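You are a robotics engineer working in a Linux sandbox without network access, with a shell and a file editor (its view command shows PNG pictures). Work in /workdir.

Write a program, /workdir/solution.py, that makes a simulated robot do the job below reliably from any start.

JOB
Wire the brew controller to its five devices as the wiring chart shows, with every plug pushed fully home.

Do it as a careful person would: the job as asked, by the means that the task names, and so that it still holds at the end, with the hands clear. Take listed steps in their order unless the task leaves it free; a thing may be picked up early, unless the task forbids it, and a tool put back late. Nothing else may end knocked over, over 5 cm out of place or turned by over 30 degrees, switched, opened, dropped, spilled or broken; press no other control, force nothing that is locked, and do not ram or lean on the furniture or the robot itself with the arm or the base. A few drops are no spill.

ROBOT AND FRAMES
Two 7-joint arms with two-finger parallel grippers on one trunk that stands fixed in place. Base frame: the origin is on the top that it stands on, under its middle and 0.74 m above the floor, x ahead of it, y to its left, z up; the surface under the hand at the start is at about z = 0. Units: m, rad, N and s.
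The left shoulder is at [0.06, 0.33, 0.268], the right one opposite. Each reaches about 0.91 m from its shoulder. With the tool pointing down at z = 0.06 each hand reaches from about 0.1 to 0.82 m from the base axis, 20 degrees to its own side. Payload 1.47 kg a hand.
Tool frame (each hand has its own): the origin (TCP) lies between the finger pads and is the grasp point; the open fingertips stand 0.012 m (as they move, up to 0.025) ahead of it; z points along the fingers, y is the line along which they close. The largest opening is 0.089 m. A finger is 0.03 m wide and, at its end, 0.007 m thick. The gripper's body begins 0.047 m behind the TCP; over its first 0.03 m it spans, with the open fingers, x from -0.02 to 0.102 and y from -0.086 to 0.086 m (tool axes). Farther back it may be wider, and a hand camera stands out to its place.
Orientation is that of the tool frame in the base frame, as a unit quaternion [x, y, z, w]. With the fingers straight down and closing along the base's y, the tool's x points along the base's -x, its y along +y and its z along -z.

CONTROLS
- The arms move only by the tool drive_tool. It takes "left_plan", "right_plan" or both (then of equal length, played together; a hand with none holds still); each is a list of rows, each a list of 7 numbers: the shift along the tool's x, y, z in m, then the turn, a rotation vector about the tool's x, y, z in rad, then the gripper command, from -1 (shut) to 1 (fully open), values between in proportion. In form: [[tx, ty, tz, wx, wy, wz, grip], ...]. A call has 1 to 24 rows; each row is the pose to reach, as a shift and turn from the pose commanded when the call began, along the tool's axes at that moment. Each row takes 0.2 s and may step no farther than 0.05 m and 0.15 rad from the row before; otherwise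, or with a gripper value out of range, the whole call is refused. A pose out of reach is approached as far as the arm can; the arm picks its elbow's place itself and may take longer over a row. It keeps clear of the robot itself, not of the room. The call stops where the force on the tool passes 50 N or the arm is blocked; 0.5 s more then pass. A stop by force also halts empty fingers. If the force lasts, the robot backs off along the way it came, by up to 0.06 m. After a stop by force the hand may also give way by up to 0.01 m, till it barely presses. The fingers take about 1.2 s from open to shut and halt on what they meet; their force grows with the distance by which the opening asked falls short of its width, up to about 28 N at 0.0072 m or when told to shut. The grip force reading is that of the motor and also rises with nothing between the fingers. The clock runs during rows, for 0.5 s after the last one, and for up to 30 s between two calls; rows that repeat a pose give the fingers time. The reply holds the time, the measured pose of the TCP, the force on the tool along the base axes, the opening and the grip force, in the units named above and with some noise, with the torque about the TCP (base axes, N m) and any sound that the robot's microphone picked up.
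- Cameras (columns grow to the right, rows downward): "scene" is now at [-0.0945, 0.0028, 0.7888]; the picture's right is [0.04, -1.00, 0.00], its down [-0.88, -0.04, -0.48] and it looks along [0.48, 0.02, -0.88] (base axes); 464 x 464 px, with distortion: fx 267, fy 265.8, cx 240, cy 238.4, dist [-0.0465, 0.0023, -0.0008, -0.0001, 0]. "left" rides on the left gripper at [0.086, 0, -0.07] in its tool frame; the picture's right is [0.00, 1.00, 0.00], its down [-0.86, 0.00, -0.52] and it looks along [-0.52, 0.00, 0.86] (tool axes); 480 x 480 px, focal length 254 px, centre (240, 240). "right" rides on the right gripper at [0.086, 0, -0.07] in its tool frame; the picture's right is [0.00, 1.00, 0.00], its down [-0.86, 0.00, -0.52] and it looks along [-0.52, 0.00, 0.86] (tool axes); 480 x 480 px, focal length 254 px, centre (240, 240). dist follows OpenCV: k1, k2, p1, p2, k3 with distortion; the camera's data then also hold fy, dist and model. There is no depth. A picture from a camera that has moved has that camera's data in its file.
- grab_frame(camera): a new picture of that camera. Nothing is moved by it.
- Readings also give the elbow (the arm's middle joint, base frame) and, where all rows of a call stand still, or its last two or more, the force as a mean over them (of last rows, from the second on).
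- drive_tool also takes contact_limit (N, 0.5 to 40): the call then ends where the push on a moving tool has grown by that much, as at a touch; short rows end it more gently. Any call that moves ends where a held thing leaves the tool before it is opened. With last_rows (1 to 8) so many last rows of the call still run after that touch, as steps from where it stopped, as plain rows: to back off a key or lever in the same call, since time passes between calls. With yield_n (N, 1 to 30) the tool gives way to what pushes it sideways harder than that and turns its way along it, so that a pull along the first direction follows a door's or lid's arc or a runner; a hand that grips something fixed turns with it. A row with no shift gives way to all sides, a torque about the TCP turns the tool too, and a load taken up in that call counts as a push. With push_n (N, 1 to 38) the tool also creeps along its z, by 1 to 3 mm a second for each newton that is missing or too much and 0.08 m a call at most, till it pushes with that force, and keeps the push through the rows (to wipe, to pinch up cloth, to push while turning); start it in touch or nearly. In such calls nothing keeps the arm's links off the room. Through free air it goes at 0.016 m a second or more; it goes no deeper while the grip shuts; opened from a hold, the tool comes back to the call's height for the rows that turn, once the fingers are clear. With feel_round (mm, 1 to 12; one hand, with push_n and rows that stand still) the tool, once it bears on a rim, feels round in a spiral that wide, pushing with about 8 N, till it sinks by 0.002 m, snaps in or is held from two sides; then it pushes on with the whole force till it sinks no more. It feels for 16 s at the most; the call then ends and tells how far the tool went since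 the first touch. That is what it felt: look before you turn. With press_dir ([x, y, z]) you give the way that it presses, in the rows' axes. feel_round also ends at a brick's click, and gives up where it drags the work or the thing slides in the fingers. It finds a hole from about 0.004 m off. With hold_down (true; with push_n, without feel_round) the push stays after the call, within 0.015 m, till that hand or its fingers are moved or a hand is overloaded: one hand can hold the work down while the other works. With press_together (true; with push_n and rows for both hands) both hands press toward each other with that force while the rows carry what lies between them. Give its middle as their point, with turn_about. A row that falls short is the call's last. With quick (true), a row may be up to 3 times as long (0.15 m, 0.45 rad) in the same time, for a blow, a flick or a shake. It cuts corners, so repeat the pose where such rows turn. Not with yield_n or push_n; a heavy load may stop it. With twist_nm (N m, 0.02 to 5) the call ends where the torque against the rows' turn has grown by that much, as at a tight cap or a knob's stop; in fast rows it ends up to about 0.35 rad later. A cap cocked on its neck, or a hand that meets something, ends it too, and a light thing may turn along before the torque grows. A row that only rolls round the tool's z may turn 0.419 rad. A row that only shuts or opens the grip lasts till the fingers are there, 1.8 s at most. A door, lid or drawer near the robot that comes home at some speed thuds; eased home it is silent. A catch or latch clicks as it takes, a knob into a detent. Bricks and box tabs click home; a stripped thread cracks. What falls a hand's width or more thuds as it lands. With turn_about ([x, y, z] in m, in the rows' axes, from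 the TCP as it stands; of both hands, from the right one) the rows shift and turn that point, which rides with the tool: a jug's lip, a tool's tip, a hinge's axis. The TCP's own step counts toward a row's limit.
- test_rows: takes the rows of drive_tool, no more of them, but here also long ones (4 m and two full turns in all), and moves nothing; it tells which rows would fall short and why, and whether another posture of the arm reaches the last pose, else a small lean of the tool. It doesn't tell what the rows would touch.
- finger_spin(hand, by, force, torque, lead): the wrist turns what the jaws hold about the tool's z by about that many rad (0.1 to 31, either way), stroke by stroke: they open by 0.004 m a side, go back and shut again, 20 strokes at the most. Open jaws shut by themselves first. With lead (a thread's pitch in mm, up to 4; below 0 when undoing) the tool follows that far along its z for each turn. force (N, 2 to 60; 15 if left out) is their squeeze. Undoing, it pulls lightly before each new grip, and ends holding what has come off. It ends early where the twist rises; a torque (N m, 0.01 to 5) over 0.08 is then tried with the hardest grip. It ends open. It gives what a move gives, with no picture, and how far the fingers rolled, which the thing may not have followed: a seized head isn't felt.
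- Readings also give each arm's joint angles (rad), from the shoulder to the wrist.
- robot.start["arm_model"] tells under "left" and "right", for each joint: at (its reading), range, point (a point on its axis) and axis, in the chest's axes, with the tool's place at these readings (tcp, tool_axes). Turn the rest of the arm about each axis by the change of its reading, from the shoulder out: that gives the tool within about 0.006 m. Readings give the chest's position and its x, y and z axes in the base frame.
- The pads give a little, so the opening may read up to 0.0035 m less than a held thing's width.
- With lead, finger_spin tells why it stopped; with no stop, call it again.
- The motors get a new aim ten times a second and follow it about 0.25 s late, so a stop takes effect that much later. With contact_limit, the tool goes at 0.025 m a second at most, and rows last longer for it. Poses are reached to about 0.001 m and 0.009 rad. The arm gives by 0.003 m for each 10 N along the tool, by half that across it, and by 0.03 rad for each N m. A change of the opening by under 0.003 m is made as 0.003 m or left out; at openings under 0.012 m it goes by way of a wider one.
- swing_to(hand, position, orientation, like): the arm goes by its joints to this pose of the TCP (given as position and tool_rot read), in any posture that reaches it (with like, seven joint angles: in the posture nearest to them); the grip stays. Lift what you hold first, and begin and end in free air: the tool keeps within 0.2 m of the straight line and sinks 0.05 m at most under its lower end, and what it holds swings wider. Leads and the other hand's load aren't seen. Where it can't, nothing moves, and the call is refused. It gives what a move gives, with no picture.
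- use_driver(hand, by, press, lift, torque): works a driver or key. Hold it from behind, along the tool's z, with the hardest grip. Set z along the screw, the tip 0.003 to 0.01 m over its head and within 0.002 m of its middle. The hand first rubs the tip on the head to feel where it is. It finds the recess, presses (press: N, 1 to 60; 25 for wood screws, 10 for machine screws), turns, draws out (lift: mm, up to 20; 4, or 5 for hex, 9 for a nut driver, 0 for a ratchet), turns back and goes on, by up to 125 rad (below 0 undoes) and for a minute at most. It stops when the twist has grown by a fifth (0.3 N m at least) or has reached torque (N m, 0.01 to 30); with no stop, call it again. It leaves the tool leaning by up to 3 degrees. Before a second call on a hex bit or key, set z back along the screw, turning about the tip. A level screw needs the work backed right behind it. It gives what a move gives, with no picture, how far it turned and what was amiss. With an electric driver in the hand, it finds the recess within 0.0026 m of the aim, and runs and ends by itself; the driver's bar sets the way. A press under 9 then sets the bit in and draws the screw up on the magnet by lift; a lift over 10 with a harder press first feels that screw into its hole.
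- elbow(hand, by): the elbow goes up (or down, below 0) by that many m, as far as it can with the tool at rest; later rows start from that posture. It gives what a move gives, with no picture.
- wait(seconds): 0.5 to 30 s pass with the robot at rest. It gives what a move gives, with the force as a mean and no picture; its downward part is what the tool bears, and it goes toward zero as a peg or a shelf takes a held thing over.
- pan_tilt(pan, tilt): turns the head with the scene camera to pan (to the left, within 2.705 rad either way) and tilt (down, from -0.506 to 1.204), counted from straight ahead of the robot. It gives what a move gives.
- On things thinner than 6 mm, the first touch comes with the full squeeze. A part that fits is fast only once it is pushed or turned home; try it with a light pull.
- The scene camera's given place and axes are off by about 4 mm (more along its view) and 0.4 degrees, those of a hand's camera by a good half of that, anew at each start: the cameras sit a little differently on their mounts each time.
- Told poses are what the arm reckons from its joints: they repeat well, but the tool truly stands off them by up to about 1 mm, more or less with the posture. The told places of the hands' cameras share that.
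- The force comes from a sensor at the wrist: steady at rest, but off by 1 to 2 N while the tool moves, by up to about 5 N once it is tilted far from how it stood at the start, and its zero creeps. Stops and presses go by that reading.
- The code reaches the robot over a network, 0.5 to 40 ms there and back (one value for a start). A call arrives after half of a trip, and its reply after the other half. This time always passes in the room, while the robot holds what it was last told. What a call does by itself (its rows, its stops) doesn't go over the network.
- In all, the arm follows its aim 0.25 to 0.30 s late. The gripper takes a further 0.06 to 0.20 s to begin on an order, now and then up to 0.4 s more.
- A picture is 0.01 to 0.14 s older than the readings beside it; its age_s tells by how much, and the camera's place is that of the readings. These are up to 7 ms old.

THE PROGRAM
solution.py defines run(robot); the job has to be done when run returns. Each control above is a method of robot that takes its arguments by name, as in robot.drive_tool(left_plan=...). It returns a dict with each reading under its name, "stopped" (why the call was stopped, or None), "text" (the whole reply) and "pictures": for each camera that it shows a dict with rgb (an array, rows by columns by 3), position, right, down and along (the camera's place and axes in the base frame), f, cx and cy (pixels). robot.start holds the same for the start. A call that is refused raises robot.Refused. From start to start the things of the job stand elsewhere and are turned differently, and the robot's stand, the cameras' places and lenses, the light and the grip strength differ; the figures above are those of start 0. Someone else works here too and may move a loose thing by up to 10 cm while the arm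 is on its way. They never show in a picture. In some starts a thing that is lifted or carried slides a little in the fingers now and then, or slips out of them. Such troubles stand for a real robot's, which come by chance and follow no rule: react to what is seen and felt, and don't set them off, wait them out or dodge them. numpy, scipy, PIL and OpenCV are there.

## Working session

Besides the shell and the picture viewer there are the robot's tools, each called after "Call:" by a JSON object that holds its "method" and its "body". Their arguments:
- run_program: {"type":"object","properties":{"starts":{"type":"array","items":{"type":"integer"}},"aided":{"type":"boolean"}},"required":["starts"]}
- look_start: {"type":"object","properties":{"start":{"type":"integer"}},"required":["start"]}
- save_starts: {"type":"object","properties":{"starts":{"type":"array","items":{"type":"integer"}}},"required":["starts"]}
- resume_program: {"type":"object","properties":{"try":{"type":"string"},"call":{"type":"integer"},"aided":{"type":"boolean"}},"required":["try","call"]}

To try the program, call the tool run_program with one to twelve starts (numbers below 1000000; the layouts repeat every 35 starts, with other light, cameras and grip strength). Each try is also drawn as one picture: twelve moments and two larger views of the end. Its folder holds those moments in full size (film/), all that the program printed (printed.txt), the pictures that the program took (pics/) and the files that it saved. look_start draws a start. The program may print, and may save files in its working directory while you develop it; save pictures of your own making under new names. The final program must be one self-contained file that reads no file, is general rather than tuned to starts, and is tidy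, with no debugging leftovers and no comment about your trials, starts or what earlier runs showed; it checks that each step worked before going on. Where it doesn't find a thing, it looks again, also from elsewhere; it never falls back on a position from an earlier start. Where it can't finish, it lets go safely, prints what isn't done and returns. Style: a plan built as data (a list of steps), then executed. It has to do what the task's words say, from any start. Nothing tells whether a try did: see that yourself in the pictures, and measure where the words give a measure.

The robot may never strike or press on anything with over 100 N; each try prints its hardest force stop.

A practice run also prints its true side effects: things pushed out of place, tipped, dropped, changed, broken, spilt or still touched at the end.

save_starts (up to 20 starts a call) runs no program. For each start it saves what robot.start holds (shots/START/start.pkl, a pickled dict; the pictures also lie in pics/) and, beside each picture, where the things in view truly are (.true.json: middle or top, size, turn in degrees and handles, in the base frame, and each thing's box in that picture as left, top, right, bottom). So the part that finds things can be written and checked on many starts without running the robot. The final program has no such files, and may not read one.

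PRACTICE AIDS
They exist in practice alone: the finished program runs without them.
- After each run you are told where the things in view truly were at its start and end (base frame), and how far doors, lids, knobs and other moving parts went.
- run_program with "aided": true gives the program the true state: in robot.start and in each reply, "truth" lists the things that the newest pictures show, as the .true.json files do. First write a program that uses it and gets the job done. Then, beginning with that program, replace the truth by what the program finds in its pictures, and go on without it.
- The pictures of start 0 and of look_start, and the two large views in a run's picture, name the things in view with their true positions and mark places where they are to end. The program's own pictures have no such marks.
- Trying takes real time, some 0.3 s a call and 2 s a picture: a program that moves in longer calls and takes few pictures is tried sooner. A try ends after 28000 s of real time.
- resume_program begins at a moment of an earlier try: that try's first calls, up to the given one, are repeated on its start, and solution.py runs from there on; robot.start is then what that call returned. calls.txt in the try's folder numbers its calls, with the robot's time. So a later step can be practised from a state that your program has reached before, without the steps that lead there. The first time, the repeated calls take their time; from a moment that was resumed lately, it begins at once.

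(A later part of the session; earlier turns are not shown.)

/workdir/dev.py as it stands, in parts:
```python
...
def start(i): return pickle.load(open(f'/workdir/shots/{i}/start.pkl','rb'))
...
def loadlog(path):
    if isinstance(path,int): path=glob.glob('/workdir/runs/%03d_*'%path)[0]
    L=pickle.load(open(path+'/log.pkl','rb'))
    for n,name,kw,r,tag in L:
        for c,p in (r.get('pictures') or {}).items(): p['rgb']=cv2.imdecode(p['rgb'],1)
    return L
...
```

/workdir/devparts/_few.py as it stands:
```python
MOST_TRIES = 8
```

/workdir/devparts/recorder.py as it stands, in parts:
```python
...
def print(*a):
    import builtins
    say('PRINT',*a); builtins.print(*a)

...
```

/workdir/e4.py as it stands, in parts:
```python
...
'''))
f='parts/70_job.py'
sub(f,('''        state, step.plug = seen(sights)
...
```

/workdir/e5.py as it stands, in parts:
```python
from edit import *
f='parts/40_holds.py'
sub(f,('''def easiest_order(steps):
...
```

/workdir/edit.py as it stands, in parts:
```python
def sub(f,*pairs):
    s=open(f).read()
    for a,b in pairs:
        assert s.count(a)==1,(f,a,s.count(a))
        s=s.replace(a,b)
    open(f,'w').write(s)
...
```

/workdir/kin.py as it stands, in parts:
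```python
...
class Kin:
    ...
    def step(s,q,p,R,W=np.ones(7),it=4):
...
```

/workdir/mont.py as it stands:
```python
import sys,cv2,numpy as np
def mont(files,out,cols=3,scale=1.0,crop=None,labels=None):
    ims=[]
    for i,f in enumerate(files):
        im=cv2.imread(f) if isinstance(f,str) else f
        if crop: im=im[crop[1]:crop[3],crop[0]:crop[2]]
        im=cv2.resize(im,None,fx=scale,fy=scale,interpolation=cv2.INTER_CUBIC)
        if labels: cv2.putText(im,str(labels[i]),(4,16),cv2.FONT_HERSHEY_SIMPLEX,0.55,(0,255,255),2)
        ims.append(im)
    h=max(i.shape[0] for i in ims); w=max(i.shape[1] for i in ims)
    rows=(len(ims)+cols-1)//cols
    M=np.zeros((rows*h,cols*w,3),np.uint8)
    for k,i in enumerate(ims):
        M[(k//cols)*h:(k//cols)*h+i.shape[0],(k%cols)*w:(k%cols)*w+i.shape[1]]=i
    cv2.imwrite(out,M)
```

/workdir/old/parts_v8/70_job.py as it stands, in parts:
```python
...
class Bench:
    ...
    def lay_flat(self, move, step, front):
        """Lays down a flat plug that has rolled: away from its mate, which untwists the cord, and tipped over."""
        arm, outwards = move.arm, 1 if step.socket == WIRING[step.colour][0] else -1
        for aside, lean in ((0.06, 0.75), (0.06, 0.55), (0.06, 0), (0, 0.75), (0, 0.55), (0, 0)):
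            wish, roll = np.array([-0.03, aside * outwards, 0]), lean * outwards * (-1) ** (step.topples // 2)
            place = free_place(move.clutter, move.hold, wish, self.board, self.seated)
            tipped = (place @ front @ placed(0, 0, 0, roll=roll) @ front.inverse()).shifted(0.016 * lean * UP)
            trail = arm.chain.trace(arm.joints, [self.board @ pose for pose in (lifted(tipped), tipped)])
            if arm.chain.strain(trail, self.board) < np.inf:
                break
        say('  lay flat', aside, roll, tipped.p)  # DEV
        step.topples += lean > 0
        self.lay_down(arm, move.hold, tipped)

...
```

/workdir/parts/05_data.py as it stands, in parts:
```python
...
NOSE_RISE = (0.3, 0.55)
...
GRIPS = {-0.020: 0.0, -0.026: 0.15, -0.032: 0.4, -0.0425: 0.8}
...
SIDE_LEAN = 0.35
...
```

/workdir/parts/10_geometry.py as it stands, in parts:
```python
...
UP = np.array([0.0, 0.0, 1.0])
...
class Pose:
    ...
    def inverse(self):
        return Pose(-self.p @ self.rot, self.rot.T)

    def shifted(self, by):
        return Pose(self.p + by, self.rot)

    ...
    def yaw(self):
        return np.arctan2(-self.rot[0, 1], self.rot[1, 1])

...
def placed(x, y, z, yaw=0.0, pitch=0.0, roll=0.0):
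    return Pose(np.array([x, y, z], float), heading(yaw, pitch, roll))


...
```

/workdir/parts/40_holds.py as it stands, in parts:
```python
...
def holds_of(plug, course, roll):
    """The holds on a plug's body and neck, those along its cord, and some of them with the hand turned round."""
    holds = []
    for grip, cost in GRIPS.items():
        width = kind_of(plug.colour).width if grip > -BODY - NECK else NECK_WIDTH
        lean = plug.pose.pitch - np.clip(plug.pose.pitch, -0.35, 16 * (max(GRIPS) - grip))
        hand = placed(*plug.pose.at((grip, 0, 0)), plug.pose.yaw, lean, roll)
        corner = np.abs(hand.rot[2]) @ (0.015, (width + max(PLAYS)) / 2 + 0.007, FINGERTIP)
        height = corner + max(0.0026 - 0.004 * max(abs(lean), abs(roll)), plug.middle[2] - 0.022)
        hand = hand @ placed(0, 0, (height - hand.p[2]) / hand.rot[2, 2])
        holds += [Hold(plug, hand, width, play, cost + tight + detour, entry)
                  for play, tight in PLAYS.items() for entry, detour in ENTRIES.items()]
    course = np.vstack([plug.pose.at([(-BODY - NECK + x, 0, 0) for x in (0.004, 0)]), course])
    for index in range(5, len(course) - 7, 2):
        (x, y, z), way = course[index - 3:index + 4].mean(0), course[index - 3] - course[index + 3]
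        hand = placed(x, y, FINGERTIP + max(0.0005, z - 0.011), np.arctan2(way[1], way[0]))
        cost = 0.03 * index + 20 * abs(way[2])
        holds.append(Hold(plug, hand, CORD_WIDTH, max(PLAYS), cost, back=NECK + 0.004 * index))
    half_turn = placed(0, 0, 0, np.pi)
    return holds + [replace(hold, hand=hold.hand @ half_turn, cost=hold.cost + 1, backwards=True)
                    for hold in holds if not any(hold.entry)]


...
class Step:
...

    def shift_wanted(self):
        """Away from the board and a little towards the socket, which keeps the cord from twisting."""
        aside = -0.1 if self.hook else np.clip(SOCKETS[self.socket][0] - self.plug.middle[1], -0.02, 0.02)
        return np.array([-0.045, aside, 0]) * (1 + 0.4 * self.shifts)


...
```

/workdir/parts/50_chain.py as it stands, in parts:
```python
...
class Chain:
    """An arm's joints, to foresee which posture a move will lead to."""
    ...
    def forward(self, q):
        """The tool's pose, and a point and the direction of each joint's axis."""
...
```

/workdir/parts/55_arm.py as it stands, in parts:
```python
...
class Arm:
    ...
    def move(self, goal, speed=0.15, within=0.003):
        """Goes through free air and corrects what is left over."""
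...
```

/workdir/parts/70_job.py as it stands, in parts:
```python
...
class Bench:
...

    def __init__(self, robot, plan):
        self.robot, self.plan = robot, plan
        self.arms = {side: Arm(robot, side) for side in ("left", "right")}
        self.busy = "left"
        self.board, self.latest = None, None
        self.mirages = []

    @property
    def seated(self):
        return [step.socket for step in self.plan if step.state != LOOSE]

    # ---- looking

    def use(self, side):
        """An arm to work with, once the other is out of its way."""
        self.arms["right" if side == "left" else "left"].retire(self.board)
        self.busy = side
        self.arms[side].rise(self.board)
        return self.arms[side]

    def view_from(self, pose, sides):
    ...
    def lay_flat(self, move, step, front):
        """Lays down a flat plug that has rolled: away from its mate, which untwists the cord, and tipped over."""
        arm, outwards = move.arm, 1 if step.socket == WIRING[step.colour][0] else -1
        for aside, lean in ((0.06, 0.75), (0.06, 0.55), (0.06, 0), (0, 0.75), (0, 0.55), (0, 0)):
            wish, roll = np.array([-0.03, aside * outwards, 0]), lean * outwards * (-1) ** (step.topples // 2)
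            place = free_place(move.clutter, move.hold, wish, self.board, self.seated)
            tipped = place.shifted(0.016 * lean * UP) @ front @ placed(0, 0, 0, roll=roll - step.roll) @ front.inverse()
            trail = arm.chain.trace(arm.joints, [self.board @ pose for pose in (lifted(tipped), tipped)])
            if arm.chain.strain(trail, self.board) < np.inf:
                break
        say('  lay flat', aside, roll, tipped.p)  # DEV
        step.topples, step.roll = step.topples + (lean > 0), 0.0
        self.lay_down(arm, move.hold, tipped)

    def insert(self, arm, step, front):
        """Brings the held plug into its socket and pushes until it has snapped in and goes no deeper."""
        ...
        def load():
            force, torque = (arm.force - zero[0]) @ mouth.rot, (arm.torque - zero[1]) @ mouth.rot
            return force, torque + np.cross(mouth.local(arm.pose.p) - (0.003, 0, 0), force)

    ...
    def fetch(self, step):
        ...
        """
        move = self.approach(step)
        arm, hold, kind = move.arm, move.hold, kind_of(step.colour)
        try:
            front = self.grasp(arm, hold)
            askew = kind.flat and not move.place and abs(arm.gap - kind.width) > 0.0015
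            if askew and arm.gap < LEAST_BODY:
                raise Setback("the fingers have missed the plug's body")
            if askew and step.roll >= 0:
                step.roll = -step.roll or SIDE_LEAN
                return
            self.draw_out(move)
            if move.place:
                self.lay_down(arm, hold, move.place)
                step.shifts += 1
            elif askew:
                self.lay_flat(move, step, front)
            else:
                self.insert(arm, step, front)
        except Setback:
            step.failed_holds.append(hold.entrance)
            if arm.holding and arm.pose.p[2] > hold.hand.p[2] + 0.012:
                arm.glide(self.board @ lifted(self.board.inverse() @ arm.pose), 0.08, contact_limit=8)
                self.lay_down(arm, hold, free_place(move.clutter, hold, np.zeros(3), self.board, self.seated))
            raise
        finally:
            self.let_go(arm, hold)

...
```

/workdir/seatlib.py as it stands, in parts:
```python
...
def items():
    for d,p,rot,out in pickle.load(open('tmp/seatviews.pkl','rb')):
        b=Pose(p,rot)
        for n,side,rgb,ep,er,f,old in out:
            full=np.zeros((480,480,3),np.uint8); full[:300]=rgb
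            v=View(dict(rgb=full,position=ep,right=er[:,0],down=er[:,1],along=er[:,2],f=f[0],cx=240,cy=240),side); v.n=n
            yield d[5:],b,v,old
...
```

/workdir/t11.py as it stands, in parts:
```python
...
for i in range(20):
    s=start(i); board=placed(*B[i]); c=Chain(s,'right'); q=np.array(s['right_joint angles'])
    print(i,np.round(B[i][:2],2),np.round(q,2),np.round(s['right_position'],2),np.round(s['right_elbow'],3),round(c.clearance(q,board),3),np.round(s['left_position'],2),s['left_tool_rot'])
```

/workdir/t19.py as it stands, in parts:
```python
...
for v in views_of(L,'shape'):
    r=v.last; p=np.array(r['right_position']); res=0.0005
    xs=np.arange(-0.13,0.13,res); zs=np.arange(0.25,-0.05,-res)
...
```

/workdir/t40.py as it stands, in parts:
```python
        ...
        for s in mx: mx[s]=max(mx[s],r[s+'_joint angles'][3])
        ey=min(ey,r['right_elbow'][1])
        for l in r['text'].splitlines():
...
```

```bash
cd /workdir && cut -c1-170 runs/046_start203/dev.txt | grep -v "^seat\|^SEATED" | awk '!/choose/ || (c++%2)'
```

```text
== 11 white FAN [-0.2106, -0.2269] -0.78  unseen []
  seen white 0.81 tilt 120 err [-0.2, 1.6, -5.7] 24
  choose 31 left cost 1.19 mess 0.00 grip -0.020     pitch 0.30 to None
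  gap 0.0212 [0.0002, 0.0001, 0.0003]
== 48 white FAN [-0.2109, -0.2271] -0.81  unseen []
  seen white 0.81 tilt 120 err [-1.6, 1.7, -5.3] 24
  choose 71 left cost 1.30 mess 0.00 grip -0.020    roll 0.33 pitch 0.30 to None
  gap 0.0145 [0.0004, 0.0002, 0.0002]
== 89 white FAN [-0.2119, -0.2297] -0.96  unseen []
  seen white 0.86 tilt 120 err [-0.1, 0.9, -0.1] 22
  choose 109 right cost 1.31 mess 0.00 grip -0.020    roll -0.29 pitch 0.55 to None
  seen white 0.87 tilt 120 err [0.0, 1.0, -0.2] 22
  gap 0.0 [0.0004, 0.0002, -0.0]
PRINT The white plug for FAN needs another try: the fingers don't hold the lead as they should.
== 136 white FAN [-0.2087, -0.2343] -1.0  unseen []
  choose 151 right cost 1.61 mess 0.00 grip -0.020  (0.0, -0.012, 0.013)  roll -0.29 pitch 0.55 to None
  seen white 0.86 tilt 120 err [-0.3, 1.9, 0.0] 22
  gap 0.0 [-0.0002, -0.0002, 0.0003]
PRINT The white plug for FAN needs another try: the fingers don't hold the lead as they should.
== 178 white FAN [-0.2059, -0.2377] -1.04  unseen []
  choose 193 right cost 1.61 mess 0.00 grip -0.020  (0.0, 0.012, 0.013)  roll -0.29 pitch 0.55 to None
  seen white 0.86 tilt 120 err [-0.3, 0.6, -0.0] 22
  gap 0.0 [-0.0003, 0.0008, -0.0002]
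PRINT The white plug for FAN needs another try: the fingers don't hold the lead as they should.
== 220 white FAN [-0.2024, -0.2397] -1.04  unseen []
  choose 235 right cost 1.20 mess 0.00 grip -0.020    roll -0.29 pitch 0.55 to None
  seen white 0.85 tilt 120 err [-0.1, 1.1, -0.1] 21
  gap 0.0 [-0.0004, -0.0003, -0.0003]
PRINT The white plug for FAN needs another try: the fingers don't hold the lead as they should.
== 260 white FAN [-0.1991, -0.2418] -1.02  unseen []
  choose 279 right cost 1.78 mess 0.00 grip -0.020  (0.0, -0.012, 0.013)  roll -0.29 pitch 0.55 to None
  seen white 0.85 tilt 120 err [0.2, 1.2, -0.3] 21
  gap 0.0 [-0.0003, 0.0006, 0.0003]
PRINT The white plug for FAN needs another try: the fingers don't hold the lead as they should.
== 302 white FAN [-0.1957, -0.2429] -1.0  unseen []
  choose 321 right cost 1.90 mess 0.00 grip -0.020  (-0.02, 0.0, 0.013)  roll -0.29 pitch 0.55 to None
  seen white 0.85 tilt 120 err [-0.2, 1.5, -0.1] 20
  gap 0.0 [-0.0, 0.0001, 0.0007]
PRINT The white plug for FAN needs another try: the fingers don't hold the lead as they should.
PRINT Not done: the white lead is not in FAN.
```

```bash
cd /workdir && python - <<'E'
from edit import *
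sub('parts/40_holds.py',
('''        lean = plug.pose.pitch - np.clip(plug.pose.pitch, -0.35, 16 * (max(GRIPS) - grip))
''','''        lean = min(plug.pose.pitch - np.clip(plug.pose.pitch, -0.35, 16 * (max(GRIPS) - grip)), min(NOSE_RISE))
'''),
('''    def shift_wanted(self):''','''    def lean_otherwise(self):
        """Goes on to the next way of leaning the hand; tells whether one was left."""
        self.roll = {0.0: SIDE_LEAN, SIDE_LEAN: -SIDE_LEAN, -SIDE_LEAN: 0.0}[self.roll]
        return self.roll != 0

    def shift_wanted(self):'''))
sub('parts/70_job.py',
('''            if askew and step.roll >= 0:
                step.roll = -step.roll or SIDE_LEAN
                return
''','''            if askew and step.lean_otherwise():
                return
'''),
('''            step.failed_holds.append(hold.entrance)
            if arm.holding and arm.pose''','''            step.failed_holds.append(hold.entrance)
            if step.roll and not arm.holding:
                step.lean_otherwise()
            if arm.holding and arm.pose'''),
('''        step.topples, step.roll = step.topples + (lean > 0), 0.0
''','''        step.topples += lean > 0
'''),
('''            tipped = place.shifted(0.016 * lean * UP) @ front @ placed(0, 0, 0, roll=roll - step.roll) @ front.inverse()
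''','''            over = placed(0, 0, 0, roll=roll - move.hold.hand.roll)
            tipped = place.shifted(0.016 * lean * UP) @ front @ over @ front.inverse()
'''))
sub('parts/10_geometry.py',
('''    @property
    def level(self):''','''    @property
    def roll(self):
        return np.arctan2(self.rot[2, 1], self.rot[2, 2])

    @property
    def level(self):'''),
('''        return np.arctan2(-self.rot[0, 1], self.rot[1, 1])''','''        return np.arctan2(self.rot[1, 0], self.rot[0, 0])'''))
E
python - <<'E'
import sys; sys.path.insert(0,'/workdir')
from dev import *
p=placed(0,0,0,-0.8,0.3,-0.35); print(p.yaw,p.pitch,p.roll)
p=placed(0,0,0,-0.8,0.3,-0.35)@placed(0,0,0,np.pi); print(p.yaw,p.pitch,p.roll)
E
grep -n "\.yaw" parts/*.py | grep -v DEV | cut -c1-150; ./mkresume2.sh 041_start203 "['FAN']" "[]" devparts/_few.py; awk 'length>120 && !/DEV/' parts/*.py
```

```text
-0.8 0.3 -0.35000000000000003
2.341592653589793 -0.30000000000000004 0.35
parts/10_geometry.py:79:        return Pose(self.p, heading(self.yaw))
parts/40_holds.py:131:        hand = placed(*plug.pose.at((grip, 0, 0)), plug.pose.yaw, lean, roll)
parts/40_holds.py:153:    turned = Pose(plug.p, heading(plug.yaw - np.clip(plug.yaw, -most, most) * np.any(wish)))
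parts/70_job.py:186:            sort = shift, hold.backwards, round(hold.hand.yaw, 1), round(hold.hand.pitch, 1), folded
1773 solution.py
```

Call:
{"method": "resume_program", "body": {"try": "041_start203", "call": 924, "aided": true}}

```text
start 203: the program ran to its end; ended at 2068 s after 234 calls; force stops 0; side effects: none; picture: runs/047_start203/film.png
truly, at the start (base frame, m): red lead middle [0.246, 0.343, 0.003]; red plug middle [0.375, 0.312, 0.007], turned -118.0 degrees; red plug middle [0.343, 0.252, 0.007], turned -118.0 degrees; black lead middle [0.331, 0.212, 0.003]; black plug middle [0.467, 0.214, 0.007], turned -110.0 degrees; black plug middle [0.444, 0.151, 0.007], turned -110.0 degrees; blue lead middle [0.349, 0.03, 0.003]; blue plug middle [0.48, 0.066, 0.007], turned -89.0 degrees; blue plug middle [0.48, -0.002, 0.007], turned -89.0 degrees; white lead middle [0.24, -0.001, 0.004]; white plug middle [0.365, 0.047, 0.007], turned -82.0 degrees; white plug middle [0.371, -0.021, 0.007], turned -84.0 degrees; yellow lead middle [0.296, -0.177, 0.003]; yellow plug middle [0.396, -0.086, 0.007], turned -63.0 degrees; yellow plug middle [0.427, -0.147, 0.007], turned -63.0 degrees; airlock bell middle [0.355, 0.435, 0.019], turned -90.0 degrees
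truly, at the end (base frame, m): red lead middle [0.376, 0.172, 0.02]; red plug middle [0.502, 0.228, 0.042], turned -90.0 degrees; red plug middle [0.501, 0.124, 0.041], turned -90.0 degrees; black lead middle [0.391, 0.208, 0.019]; black plug middle [0.501, 0.34, 0.042], turned -90.0 degrees; black plug middle [0.502, 0.087, 0.042], turned -90.0 degrees; blue lead middle [0.393, -0.113, 0.02]; blue plug middle [0.504, 0.013, 0.042], turned -90.0 degrees; blue plug middle [0.504, -0.252, 0.042], turned -90.0 degrees; white lead middle [0.379, -0.049, 0.029]; white plug middle [0.501, -0.024, 0.042], turned -90.0 degrees; white plug middle [0.501, -0.102, 0.041], turned -90.0 degrees; yellow lead middle [0.387, -0.066, 0.021]; yellow plug middle [0.504, 0.05, 0.042], turned -90.0 degrees; yellow plug middle [0.504, -0.182, 0.042], turned -90.0 degrees; airlock bell middle [0.355, 0.435, 0.019], turned -90.0 degrees
The white plug for FAN needs another try: the plug doesn't go home.
All ten plugs are home.
```

```bash
cd /workdir && cut -c1-170 runs/047_start203/dev.txt | grep -v "^seat\|^SEATED" | awk '!/choose/ || (c++%2)'
```

```text
== 11 white FAN [-0.211, -0.2269] -0.78  unseen []
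  seen white 0.85 tilt 120 err [0.6, 1.9, -0.5] 24
  choose 31 right cost 1.37 mess 0.00 grip -0.015     pitch 0.55 to None
  seen white 0.86 tilt 120 err [0.6, 1.6, -0.6] 23
  gap 0.0212 [0.0003, -0.0004, -0.0004]
  snag 45 [-0.2275, -0.2091, 0.1152] [0.1999, -0.1003, -0.1]
  snag 48 [-0.226, -0.2126, 0.1304] [0.2999, -0.1004, 0.2]
  snag 51 [-0.2243, -0.215, 0.1337] [0.2996, -0.3004, -0.3]
  snag 54 [-0.2218, -0.2208, 0.16] [0.1001, 0.0999, 0.0]
  snag 57 [-0.2209, -0.2207, 0.2131] [-0.1, 0.0001, 0.0]
  snag 60 [-0.2218, -0.2216, 0.2218] [0.1001, 0.0999, 0.1]
== 73 white FAN [-0.2102, -0.2268] -0.8  unseen []
  choose 92 left cost 1.75 mess 0.00 grip -0.014    roll 0.33 pitch 0.55 to None
  seen white 0.85 tilt 120 err [-0.2, 1.6, -0.0] 23
  gap 0.0145 [-0.0001, -0.0004, -0.0006]
== 114 white FAN [-0.211, -0.2293] -0.96  unseen []
  choose 130 right cost 1.13 mess 0.00 grip -0.020    roll -0.33 pitch 0.30 to None
  seen white 0.86 tilt 120 err [0.2, 1.7, -0.3] 22
  gap 0.0185 [-0.0004, 0.0001, -0.0009]
   touch [0.3, -0.2, 0.4] [0.0, -0.0, 0.3] [-0.7, -0.1, 0.1] 
   felt [1.7, -0.9, -0.6] [-1.0, 4.0, 0.1] [-1.1, -0.5, 0.2] 
PRINT The white plug for FAN needs another try: the plug doesn't go home.
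== 166 white FAN [-0.2037, -0.227] -0.83  unseen []
  choose 185 right cost 1.41 mess 0.00 grip -0.020  (0.0, -0.012, 0.013)  roll -0.33 pitch 0.30 to None
  seen white 0.83 tilt 118 err [0.5, 1.6, 1.8] 12
  gap 0.0172 [0.0003, 0.0003, -0.0001]
   touch [0.9, 0.3, 0.8] [-0.1, -0.2, -0.3] [-0.8, 0.5, 0.8] 
   felt [3.0, -0.8, 0.3] [0.0, 0.2, 0.9] [-8.6, 4.5, 14.1] 
   pushed [9.1, -0.9, -0.1] [0.0, -0.2, 0.0] [-22.9, 1.8, 6.5] ['heard: snap']
PRINT All ten plugs are home.
```

```bash
cd /workdir && python - <<'E'
from dev import *
L=loadlog('runs/047_start203'); st=pickle.load(open('shots/203/start.pkl','rb')); ch=Chain(st,'right')
for n,name,kw,r,tag in L:
    if 38<=n<=62 and 'right_elbow' in r:
        q=np.array(r['right_joint angles']); P=ch.forward(q)[1]
        print(n,name[:5],(r['stopped'] or '')[16:100],q.round(2),np.round(r['right_elbow'],2),P[5].round(2),round(r['right_position'][2],3))
import collections
C=collections.Counter()
for f in glob.glob('runs/0*/log.pkl'):
    for n,name,kw,r,tag in pickle.load(open(f,'rb')):
        s=r.get('stopped') or ''
        if 'blocked' in s: C[(f[5:-8],s[s.index('blocked'):][:50])]+=1
for k,v in sorted(C.items()): print(k,v)
E
```

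```text
39 drive  [ 0.25 -0.63  0.67  2.94  0.15  0.63 -1.98] [-0.08 -0.33  0.53] [ 0.17 -0.18  0.34] 0.11
40 drive  [ 0.25 -0.63  0.66  2.94  0.15  0.63 -1.98] [-0.08 -0.33  0.53] [ 0.17 -0.18  0.34] 0.11
41 drive  [ 0.35 -0.17  0.36  2.94 -0.75  0.32 -1.27] [ 0.05 -0.31  0.56] [ 0.21 -0.2   0.27] 0.03
42 drive  [ 0.35 -0.17  0.36  2.94 -0.75  0.32 -1.27] [ 0.05 -0.31  0.56] [ 0.21 -0.2   0.27] 0.03
43 drive  [ 0.35 -0.17  0.36  2.94 -0.75  0.32 -1.27] [ 0.05 -0.31  0.56] [ 0.21 -0.2   0.27] 0.03
44 drive  (right hand): the arm was blocked (forearm on something outside); the commanded pos [ 0.57 -0.56  0.27  2.93 -0.23  0.68 -1.71] [-0.04 -0.38  0.54] [ 0.18 -0.19  0.35] 0.115
45 elbow  [ 0.57 -0.56  0.27  2.93 -0.24  0.68 -1.71] [-0.04 -0.38  0.54] [ 0.18 -0.19  0.35] 0.115
46 drive  [ 0.56 -0.55  0.27  2.93 -0.24  0.67 -1.72] [-0.04 -0.38  0.54] [ 0.18 -0.19  0.35] 0.114
47 drive  (right hand): the arm was blocked (forearm on something outside); the commanded pos [ 0.51 -0.61  0.34  2.91 -0.15  0.74 -1.8 ] [-0.06 -0.38  0.54] [ 0.18 -0.19  0.36] 0.131
48 elbow and): the arm was blocked (forearm on something outside); the commanded pose is now  [ 0.58 -0.6   0.25  2.9  -0.22  0.75 -1.75] [-0.05 -0.39  0.54] [ 0.18 -0.19  0.36] 0.131
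49 drive  [ 0.58 -0.6   0.24  2.9  -0.23  0.76 -1.76] [-0.05 -0.39  0.54] [ 0.18 -0.19  0.37] 0.132
50 drive  (right hand): the arm was blocked (forearm on something outside); the commanded pos [ 0.51 -0.61  0.32  2.89 -0.16  0.77 -1.82] [-0.06 -0.38  0.54] [ 0.18 -0.18  0.37] 0.134
51 elbow and): the arm was blocked (forearm on something outside); the commanded pose is now  [ 0.49 -0.61  0.35  2.89 -0.14  0.77 -1.83] [-0.06 -0.38  0.54] [ 0.18 -0.18  0.37] 0.134
52 drive  [ 0.48 -0.6   0.34  2.9  -0.16  0.74 -1.84] [-0.06 -0.37  0.54] [ 0.18 -0.19  0.36] 0.13
53 drive  (right hand): the arm was blocked (forearm on something outside); the commanded pos [ 0.42 -0.69  0.4   2.85 -0.06  0.87 -1.94] [-0.08 -0.37  0.52] [ 0.18 -0.18  0.39] 0.16
54 elbow and): the arm was blocked (forearm on something outside); the commanded pose is now  [ 0.42 -0.69  0.39  2.85 -0.06  0.87 -1.95] [-0.08 -0.37  0.53] [ 0.18 -0.18  0.39] 0.16
55 drive  [ 0.42 -0.68  0.4   2.84 -0.07  0.87 -1.95] [-0.08 -0.37  0.53] [ 0.18 -0.18  0.39] 0.16
56 drive  (right hand): the arm was blocked (forearm on something outside); the commanded pos [ 0.38 -0.77  0.4   2.72 -0.03  1.07 -2.03] [-0.1  -0.37  0.51] [ 0.18 -0.17  0.44] 0.213
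57 elbow and): the arm was blocked (forearm on something outside); the commanded pose is now  [ 0.43 -0.75  0.35  2.72 -0.07  1.07 -1.99] [-0.1  -0.38  0.52] [ 0.18 -0.18  0.44] 0.213
58 drive  [ 0.44 -0.75  0.35  2.73 -0.07  1.07 -1.99] [-0.1  -0.38  0.52] [ 0.18 -0.18  0.44] 0.213
59 drive  (right hand): the arm was blocked (forearm on something outside); the commanded pos [ 0.37 -0.77  0.4   2.7  -0.03  1.11 -2.04] [-0.1  -0.37  0.51] [ 0.18 -0.17  0.45] 0.222
60 elbow and): the arm was blocked (forearm on something outside); the commanded pose is now  [ 0.37 -0.77  0.4   2.7  -0.04  1.11 -2.04] [-0.1  -0.37  0.51] [ 0.18 -0.17  0.45] 0.222
61 drive  [ 0.37 -0.76  0.4   2.69 -0.04  1.11 -2.04] [-0.1  -0.37  0.51] [ 0.18 -0.17  0.45] 0.223
62 drive  [ 0.38 -0.78  0.36  2.57 -0.05  1.25 -2.07] [-0.11 -0.38  0.51] [ 0.18 -0.17  0.5 ] 0.27
('019_start6', 'blocked (forearm on something outside); the comman') 28
('045_start203', 'blocked (forearm on something outside); the comman') 1
('047_start203', 'blocked (forearm on something outside); the comman') 11
```

View /workdir/runs/047_start203/film.png

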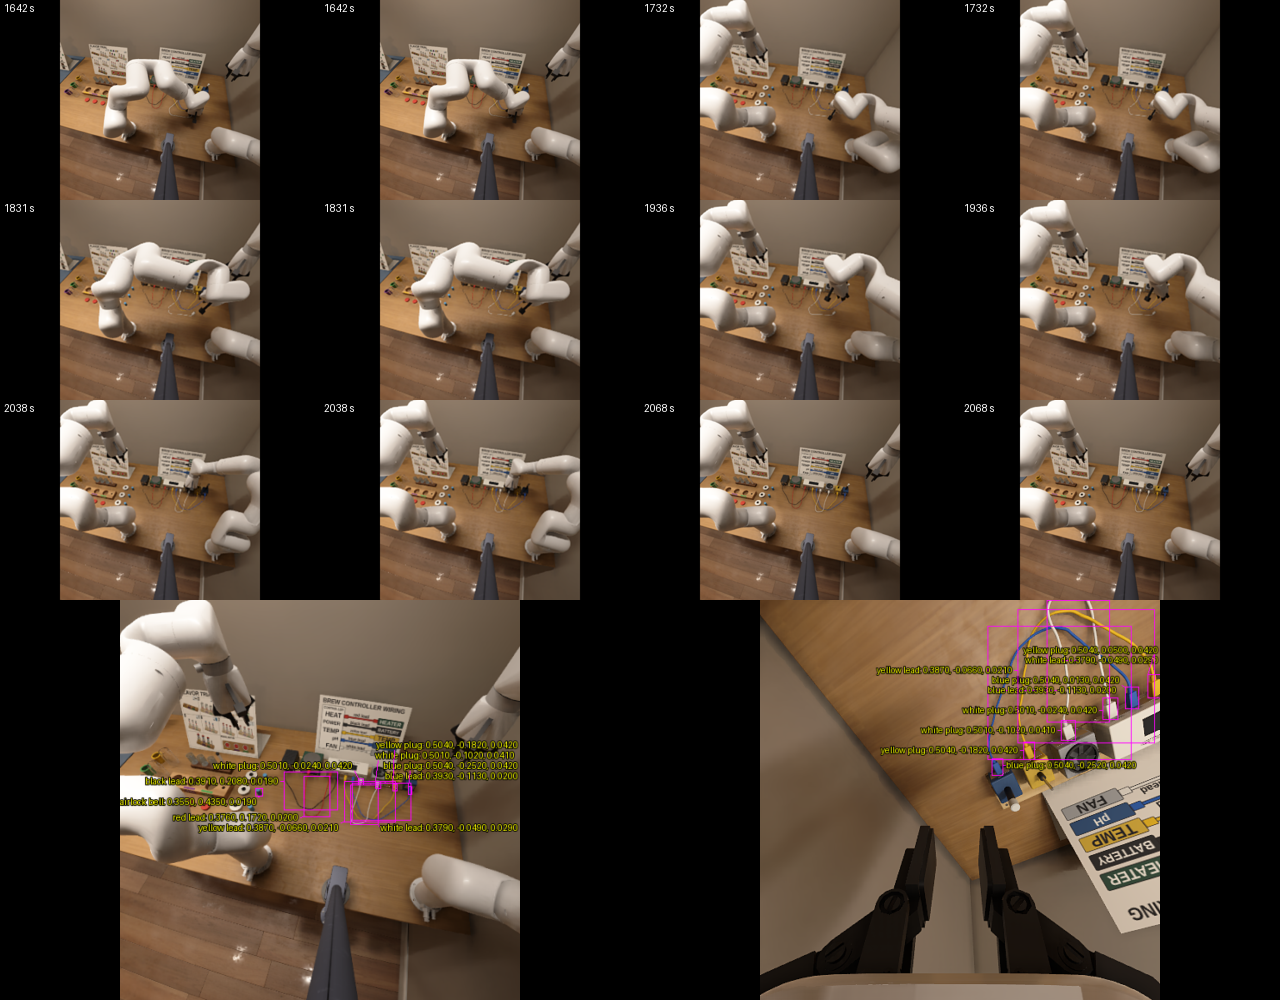

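```bash
cd /workdir && ls parts && wc -l parts/* && cat build.sh
```

```text
00_head.py
05_data.py
10_geometry.py
20_board.py
25_holes.py
30_table.py
40_holds.py
50_chain.py
55_arm.py
70_job.py
   19 parts/00_head.py
   95 parts/05_data.py
  134 parts/10_geometry.py
   60 parts/20_board.py
   53 parts/25_holes.py
  290 parts/30_table.py
  284 parts/40_holds.py
  125 parts/50_chain.py
  156 parts/55_arm.py
  480 parts/70_job.py
 1696 total
#!/bin/bash
# build.sh [experiment.py]  : dev build with recorder;  build.sh final : clean build
cd /workdir
if [ "$1" = final ]; then cat parts/*.py | grep -v '# DEV$' > solution.py
else cat parts/*.py devparts/recorder.py $@ > solution.py; echo -e "\nrun = recorded(run)" >> solution.py; fi
python -m py_compile solution.py && wc -l solution.py
```

```bash
cd /workdir && cat parts/00_head.py parts/05_data.py parts/10_geometry.py parts/20_board.py parts/25_holes.py
```

```text
"""Wires the brew controller to its five devices, one plug after the other.

The board that carries the devices is found in the pictures, and the sockets' holes fix its place and the
hand cameras' mounts. The plan is a list of steps, a plug and a socket each. Before each step the hands look
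the table and the sockets over, and the steps that are left are put in the order that buries the fewest plugs
under cords. A plug that can't be taken cleanly where it lies is first shifted to a free place, a flat plug that
stands on its edge is laid flat, and a cord that runs behind an airlock bell is lifted over it. A plug counts as
home once it has snapped in under a firm push and a picture shows it up against its socket; one that a later
picture shows tugged out is pushed again.
"""
from dataclasses import dataclass, field, replace
from functools import lru_cache

import cv2
import numpy as np
from scipy import ndimage
from scipy.optimize import least_squares
from scipy.spatial.transform import Rotation

# ---------------------------------------------------------------- the things of the job
# Lengths are in metres. The board's frame stands on the table below the middle of the controller's face,
# with x into the face and y to the left.

# The wiring chart: each lead with its two sockets, the left one first.
WIRING = {
    "red": ("HEATER", "controller HEAT"),
    "black": ("BATTERY", "controller POWER"),
    "yellow": ("controller TEMP", "TEMP"),
    "blue": ("controller pH", "pH"),
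    "white": ("controller FAN", "FAN"),
}
# Each socket's place along the board, and the kind of plug that it takes.
SOCKETS = {
    "BATTERY": (0.290, "barrel"), "HEATER": (0.178, "barrel"),
    "controller HEAT": (0.074, "barrel"), "controller POWER": (0.037, "barrel"),
    "controller TEMP": (0.0, "jack"), "controller pH": (-0.037, "jack"), "controller FAN": (-0.074, "usb"),
    "FAN": (-0.152, "usb"), "TEMP": (-0.232, "jack"), "pH": (-0.302, "jack"),
}
SOCKET_Z = 0.0415


@dataclass(frozen=True)
class Kind:
    """A kind of plug: the body's width, the metal tip's length and width, the socket's hole."""
    width: float
    tip: float
    tip_width: float
    hole: tuple
    flat: bool = False


KINDS = {
    "barrel": Kind(0.013, 0.011, 0.0055, (0.0063, 0.0063)),
    "jack": Kind(0.013, 0.015, 0.0035, (0.0044, 0.0044)),
    "usb": Kind(0.017, 0.011, 0.012, (0.0135, 0.0056), flat=True),
}


def kind_of(colour):
    return KINDS[SOCKETS[WIRING[colour][0]][1]]


BODY, NECK, CORD_LENGTH = 0.025, 0.010, 0.41
PLUG_Z, NECK_WIDTH, CORD_WIDTH = 0.0065, 0.007, 0.005
# How far a lying plug's nose dips, by the height of its cord just behind the neck.
NOSE_DIP = ([0.0085, 0.009, 0.026, 0.037, 0.05], [0.0, 0.07, 0.38, 0.58, 0.8])
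# How far the nose rises when a plug has rocked back onto its neck, and when its cord holds it up farther.
NOSE_RISE = (0.3, 0.55)

# What the hands keep off, in the board's frame: x from, x to, y from, y to, top.
WALL_Y, BELLS_Y, BELL_WIDTH = -0.555, 0.372, 0.02
PLATE = (0.0, 0.11, -0.34, 0.335, 0.073)
FIXTURES = [
    PLATE,
    (0.018, 0.038, -0.24, -0.224, 0.135),  # the TEMP probe
    (0.018, 0.038, -0.31, -0.294, 0.14),   # the pH probe
    (0.11, 0.5, -0.6, 0.6, 0.09),          # the chart, which leans back
    (0.16, 0.5, -0.6, 0.6, 0.3),
    (-0.5, -0.045, BELLS_Y, 0.5, 0.04),    # bells and lids
    (-0.5, 0.5, 0.5, 1.0, 0.3),            # taller things beside them
    (-1.0, 1.0, -1.0, WALL_Y, 2.0),
]
# The height that a swinging hand keeps, over the board's x.
SKYLINE = ([-0.02, 0.02, 0.07, 0.1, 0.24, 0.25], [0.07, 0.17, 0.17, 0.3, 0.3, 2.0])

# ---------------------------------------------------------------- the robot

WIDEST, FINGERTIP = 0.089, 0.0254
FINGER_ROW = 258  # a hand's picture shows no finger above this row
HAND_CORNERS = [(0, 0.05, -0.02), (0, -0.05, -0.02), (-0.11, 0, 0.05), (0.02, 0.086, 0.047), (0.02, -0.086, 0.047)]
# Undersides of the hand above its fingers: x from, x to, half width, height over the TCP.
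HAND_PARTS = [(-0.008, 0.008, 0.045, 0.02), (-0.008, 0.008, 0.063, 0.033), (-0.03, 0.025, 0.054, 0.048),
              (-0.113, -0.03, 0.025, 0.065), (-0.037, 0.037, 0.054, 0.08), (0.03, 0.057, 0.025, 0.08)]
REST = {"left": [-0.35, -0.45, 0.1, 2.0, 0.05, 1.6, -2.6], "right": [-0.15, -0.45, 0.2, 2.0, 0.1, 1.6, -2.6]}
RAISED = [0.1, -0.4, 0.5, 2.1]
SHOULDER, FOLDED = (0.06, 0.33), 0.228  # an arm is folded right up when its hand is this near its shoulder
FARTHEST_ACROSS = 0.165  # a hand that goes farther past the robot's middle meets the other, resting hand

# Where the TCP is when the fingers have a plug's body or neck, from the body's front, and what speaks against each.
GRIPS = {-0.020: 0.0, -0.026: 0.15, -0.032: 0.4, -0.0425: 0.8}
# How much wider than a thing the fingers come down round it.
PLAYS = {0.011: 0.0, 0.006: 0.2}
# Where the fingers may come down, from the hold: they sweep raised cords aside, or comb low ones off the plug.
ENTRIES = {(0.0, 0.0, 0.0): 0.0,
           **{(0.0, y, 0.013): 0.25 + 12 * abs(y) for y in (-0.034, -0.022, -0.012, 0.012, 0.022, 0.034)},
           **{(x, 0.0, 0.013): 0.3 + 12 * abs(x) for x in (-0.04, -0.02, 0.02, 0.04)},
           **{(x, 0.0, 0.0): 0.9 + 15 * abs(x) for x in (-0.03, -0.015, 0.015, 0.03)}}
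SIDE_LEAN = 0.35
CARRY_Z, SWING_Z, CLEAR_Z = 0.09, 0.18, 0.27
FIRM_PUSH, HARDEST_PUSH = 18.0, 38.0
LEAST_BODY, LEAST_NECK = 0.0117, 0.0058  # fingers that close farther than this hold something thinner
MOST_CREEP = 0.0012  # a seated plug that has come out by more is pushed again
MOST_TRIES, MOST_PULLS = 20, 2

# ---------------------------------------------------------------- geometry

# A hand's pose has the axes ahead, left and up when its fingers point down; DOWN turns them into the tool's.
DOWN = np.diag([-1.0, 1.0, -1.0])
UP = np.array([0.0, 0.0, 1.0])


def unit(v):
    return v / np.linalg.norm(v)


def wrap(angle):
    return (angle + np.pi) % (2 * np.pi) - np.pi


def ramp(value, low, high):
    return np.clip((value - low) / (high - low), 0, 1)


def turn(axis, angle):
    x, y, z = axis
    k = np.array([[0, -z, y], [z, 0, -x], [-y, x, 0]])
    return np.eye(3) + np.sin(angle) * k + (1 - np.cos(angle)) * k @ k


def rotvec(rot):
    return Rotation.from_matrix(rot).as_rotvec()


def heading(yaw=0.0, pitch=0.0, roll=0.0):
    """Axes (ahead, left, up) of a thing turned by yaw, with its nose raised by pitch."""
    return turn(UP, yaw) @ turn((0, 1, 0), -pitch) @ turn((1, 0, 0), roll)


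@dataclass
class Pose:
    p: np.ndarray
    rot: np.ndarray

    def __matmul__(self, other):
        return Pose(self.at(other.p), self.rot @ other.rot)

    def at(self, points):
        return self.p + np.asarray(points, float) @ self.rot.T

    def local(self, points):
        return (np.asarray(points, float) - self.p) @ self.rot

    def inverse(self):
        return Pose(-self.p @ self.rot, self.rot.T)

    def shifted(self, by):
        return Pose(self.p + by, self.rot)

    def at_height(self, z):
        return Pose(np.array([self.p[0], self.p[1], z]), self.rot)

    def towards(self, other, share):
        swing = Rotation.from_rotvec(share * rotvec(self.rot.T @ other.rot)).as_matrix()
        return Pose(self.p + share * (other.p - self.p), self.rot @ swing)

    def distance(self, other):
        return np.linalg.norm(other.p - self.p), np.linalg.norm(rotvec(self.rot.T @ other.rot))

    @property
    def yaw(self):
        return np.arctan2(self.rot[1, 0], self.rot[0, 0])

    @property
    def pitch(self):
        return np.arcsin(self.rot[2, 0])

    @property
    def roll(self):
        return np.arctan2(self.rot[2, 1], self.rot[2, 2])

    @property
    def level(self):
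        return Pose(self.p, heading(self.yaw))


def placed(x, y, z, yaw=0.0, pitch=0.0, roll=0.0):
    return Pose(np.array([x, y, z], float), heading(yaw, pitch, roll))


class View:
    """One picture with the place of its camera; `mount` corrects the told place."""

    def __init__(self, picture, side=None, mount=None):
        self.rgb = np.ascontiguousarray(picture["rgb"], np.float32)
        axes = np.array([picture[k] for k in ("right", "down", "along")], float).T
        self.told = Pose(np.array(picture["position"], float), Rotation.from_matrix(axes).as_matrix())
        self.focal = np.array([picture["f"], picture.get("fy", picture["f"])])
        self.centre = np.array([picture["cx"], picture["cy"]]) - 0.5
        self.dist = picture.get("dist")
        self.side = side
        self.remount(np.zeros(6) if mount is None else mount)

    def remount(self, mount):
        self.eye = self.told @ Pose(mount[:3], Rotation.from_rotvec(mount[3:6]).as_matrix())

    def project(self, points):
        local = self.eye.local(points)
        xy = local[..., :2] / np.maximum(local[..., 2:], 1e-3)
        if self.dist is not None:
            k1, k2, p1, p2, k3 = self.dist
            x, y = np.clip(xy[..., 0], -2, 2), np.clip(xy[..., 1], -2, 2)
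            r2 = x * x + y * y
            gain = 1 + r2 * (k1 + r2 * (k2 + r2 * k3))
            xy = np.stack([x * gain + 2 * p1 * x * y + p2 * (r2 + 2 * x * x),
                           y * gain + p1 * (r2 + 2 * y * y) + 2 * p2 * x * y], -1)
        return self.centre + self.focal * xy

    def shows(self, pixels, rim=2):
        size = np.array(self.rgb.shape[1::-1])
        return np.all((pixels >= rim) & (pixels <= size - 1 - rim), -1)

    def sample(self, pixels, image=None, method=cv2.INTER_LINEAR):
        """Values of the picture (or of a map of its size) at a 2-d array of pixels."""
        image = self.rgb if image is None else image
        return cv2.remap(image, pixels.astype(np.float32), None, method, borderMode=cv2.BORDER_REPLICATE)


def mesh(*axes):
    """All combinations of the given values, with the combination along the last axis."""
    return np.stack(np.meshgrid(*[np.atleast_1d(a) for a in axes], indexing="ij"), -1).astype(float)


def tones(rgb):
    """Log brightness, red against green and yellow against blue: shade changes only the first."""
    r, g, b = np.moveaxis(np.log(np.asarray(rgb, np.float32) + 8), -1, 0)
    return np.stack([(r + g + b) / 3, r - g, (r + g) / 2 - b], -1)


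# ---------------------------------------------------------------- finding the board

# Patches of the board's look: x from, x to, y middle, width, height, colour.
BOARD_LOOK = [
    (0.004, 0.080, 0.290, 0.054, 0.065, (45, 40, 36)),
    (0.002, 0.008, 0.178, 0.088, 0.064, (45, 72, 52)),
    (0.004, 0.086, 0.222, 0.004, 0.064, (45, 72, 52)),
    (0.004, 0.086, 0.134, 0.004, 0.064, (45, 72, 52)),
    (0.022, 0.074, 0.178, 0.054, 0.067, (120, 112, 105)),
    (0.003, 0.012, 0.000, 0.184, 0.073, (215, 205, 190)),
    (0.014, 0.066, 0.070, 0.044, 0.073, (215, 205, 190)),
    (0.014, 0.066, -0.070, 0.044, 0.073, (215, 205, 190)),
    (0.019, 0.045, 0.000, 0.082, 0.073, (34, 34, 30)),
    (0.012, 0.054, -0.152, 0.040, 0.070, (55, 50, 45)),
    (0.003, 0.020, -0.232, 0.042, 0.065, (195, 145, 25)),
    (0.003, 0.050, -0.302, 0.042, 0.065, (35, 58, 90)),
    (-0.030, -0.015, 0.000, 0.660, 0.000, (135, 92, 50)),
    (0.020, 0.060, 0.375, 0.030, 0.000, (150, 105, 58)),
    (0.020, 0.060, -0.400, 0.030, 0.000, (150, 105, 58)),
]


def board_match(views, poses):
    """How well the board's look fits the pictures (-1 to 1), for each (x, y, yaw)."""
    points, colours = [], []
    for x0, x1, y, width, z, colour in BOARD_LOOK:
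        along = np.linspace(x0, x1, 1 + int((x1 - x0) / 0.012 + 0.5))
        across = y + np.linspace(-0.5, 0.5, 2 + int(width / 0.015)) * width
        points.append(mesh(along, across, z).reshape(-1, 3))
        colours += [colour] * len(points[-1])
    points, model = np.concatenate(points), tones(colours) * (1, 2, 1.5)
    x, y, yaw = poses.T[:, :, None]
    world = np.stack([x + np.cos(yaw) * points[:, 0] - np.sin(yaw) * points[:, 1],
                      y + np.sin(yaw) * points[:, 0] + np.cos(yaw) * points[:, 1],
                      0 * x + points[:, 2]], -1)
    total, weight = 0.0, 0.5
    for view in views:
        pixels = view.project(world)
        seen = view.shows(pixels)[..., None]
        count = seen.sum(1, keepdims=True) + 1e-6
        a, b = [(v - (v * seen).sum(1, keepdims=True) / count) * seen
                for v in (tones(view.sample(pixels)) * (1, 2, 1.5), model[None])]
        share = count[:, 0, 0] / len(points)
        total += share * (a * b).sum((1, 2)) / np.sqrt((a * a).sum((1, 2)) * (b * b).sum((1, 2)) + 1e-6)
        weight += share
    return total / weight


def find_board(views):
    """The board's frame, to a few millimetres, and the quality of the match."""
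    poses = mesh(np.arange(0.3, 0.7, 0.016), np.arange(-0.32, 0.32, 0.016), np.arange(-0.24, 0.25, 0.08))
    poses = poses.reshape(-1, 3)
    for step in (0.008, 0.003, 0.001, 0.0):
        match = np.concatenate([board_match(views, part) for part in np.array_split(poses, 1 + len(poses) // 500)])
        best = poses[match.argmax()]
        near = np.arange(-3, 4) * step
        poses = best + mesh(near, near, 4 * near).reshape(-1, 3)
    return placed(best[0], best[1], 0.0, best[2]), match.max()


def socket_pose(board, socket):
    return board @ placed(0.0, SOCKETS[socket][0], SOCKET_Z)


def find_hole(view, board, socket, reach=0.009):
    """The pixel of a socket's hole, sought round the place where it should show, or None."""
    def ticks(half):
        return np.arange(-round(half / step), round(half / step) + 1) * step

    step, mouth, kind = 0.00025, socket_pose(board, socket), KINDS[SOCKETS[socket][1]]
    half = np.array(kind.hole) / 2
    spots = np.abs(mesh(ticks(half[0] + 0.003), ticks(half[1] + 0.003)))
    outside = (spots - half).max(-1) if kind.flat else np.linalg.norm(spots, axis=-1) - half[0]
    template = np.tanh(outside / 0.0008).astype(np.float32)
    points = mouth.at(mesh(0, ticks(half[0] + 0.003 + reach), ticks(half[1] + 0.003 + reach))[0])
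    patch = tones(view.sample(view.project(points), method=cv2.INTER_CUBIC).clip(0))[..., 0]
    match = cv2.matchTemplate(patch, template, cv2.TM_CCOEFF_NORMED)
    peak = np.array(np.unravel_index(match.argmax(), match.shape))
    if match.max() < 0.7 or np.any(peak == 0) or np.any(peak + 1 == match.shape):
        return None
    peak = np.array(ndimage.center_of_mass(np.maximum(match - match.max() + 0.05, 0)))
    pixel = view.project(mouth.at([0, *((peak - (len(match) - 1) / 2) * step)]))
    return pixel if view.shows(pixel, 12) and np.linalg.norm(mouth.p - view.eye.p) < 0.3 else None


def holes_in(view, board):
    """The sockets whose holes a picture shows, with their pixels; the board may be nearer or farther than thought."""
    found = [[(view, socket, find_hole(view, board @ placed(x, 0, 0), socket)) for socket in SOCKETS]
             for x in (0.0, -0.007, 0.007, -0.014, 0.014)]
    return max(([sighting for sighting in sightings if sighting[2] is not None] for sightings in found), key=len)


def fit_board(views, board):
    """The board's frame and the errors of the hand cameras' mounts that together explain the holes seen."""
    sides = sorted({view.side for view in views})
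    sightings = [sighting for view in views for sighting in holes_in(view, board)]

    def unpack(x):
        return board @ placed(x[0], x[1], x[2], x[3]), dict(zip(sides, x[4:].reshape(-1, 6)))

    def misses(x):
        frame, mounts = unpack(x)
        for view in views:
            view.remount(mounts[view.side])
        return np.array([view.project(socket_pose(frame, socket).p) - pixel for view, socket, pixel in sightings])

    spread = np.r_[0.02, 0.02, 0.0004, 0.05, np.tile([0.002, 0.002, 0.003, 0.004, 0.004, 0.004], len(sides))]
    fit = least_squares(lambda x: np.r_[misses(x).ravel() / 0.6, x / spread], 0 * spread,
                        x_scale=spread, loss="soft_l1", f_scale=2.0)
    good = np.linalg.norm(misses(fit.x), axis=1) < 2 if sightings else []
    return *unpack(fit.x), {(view.side, socket) for (view, socket, _), ok in zip(sightings, good) if ok}
```

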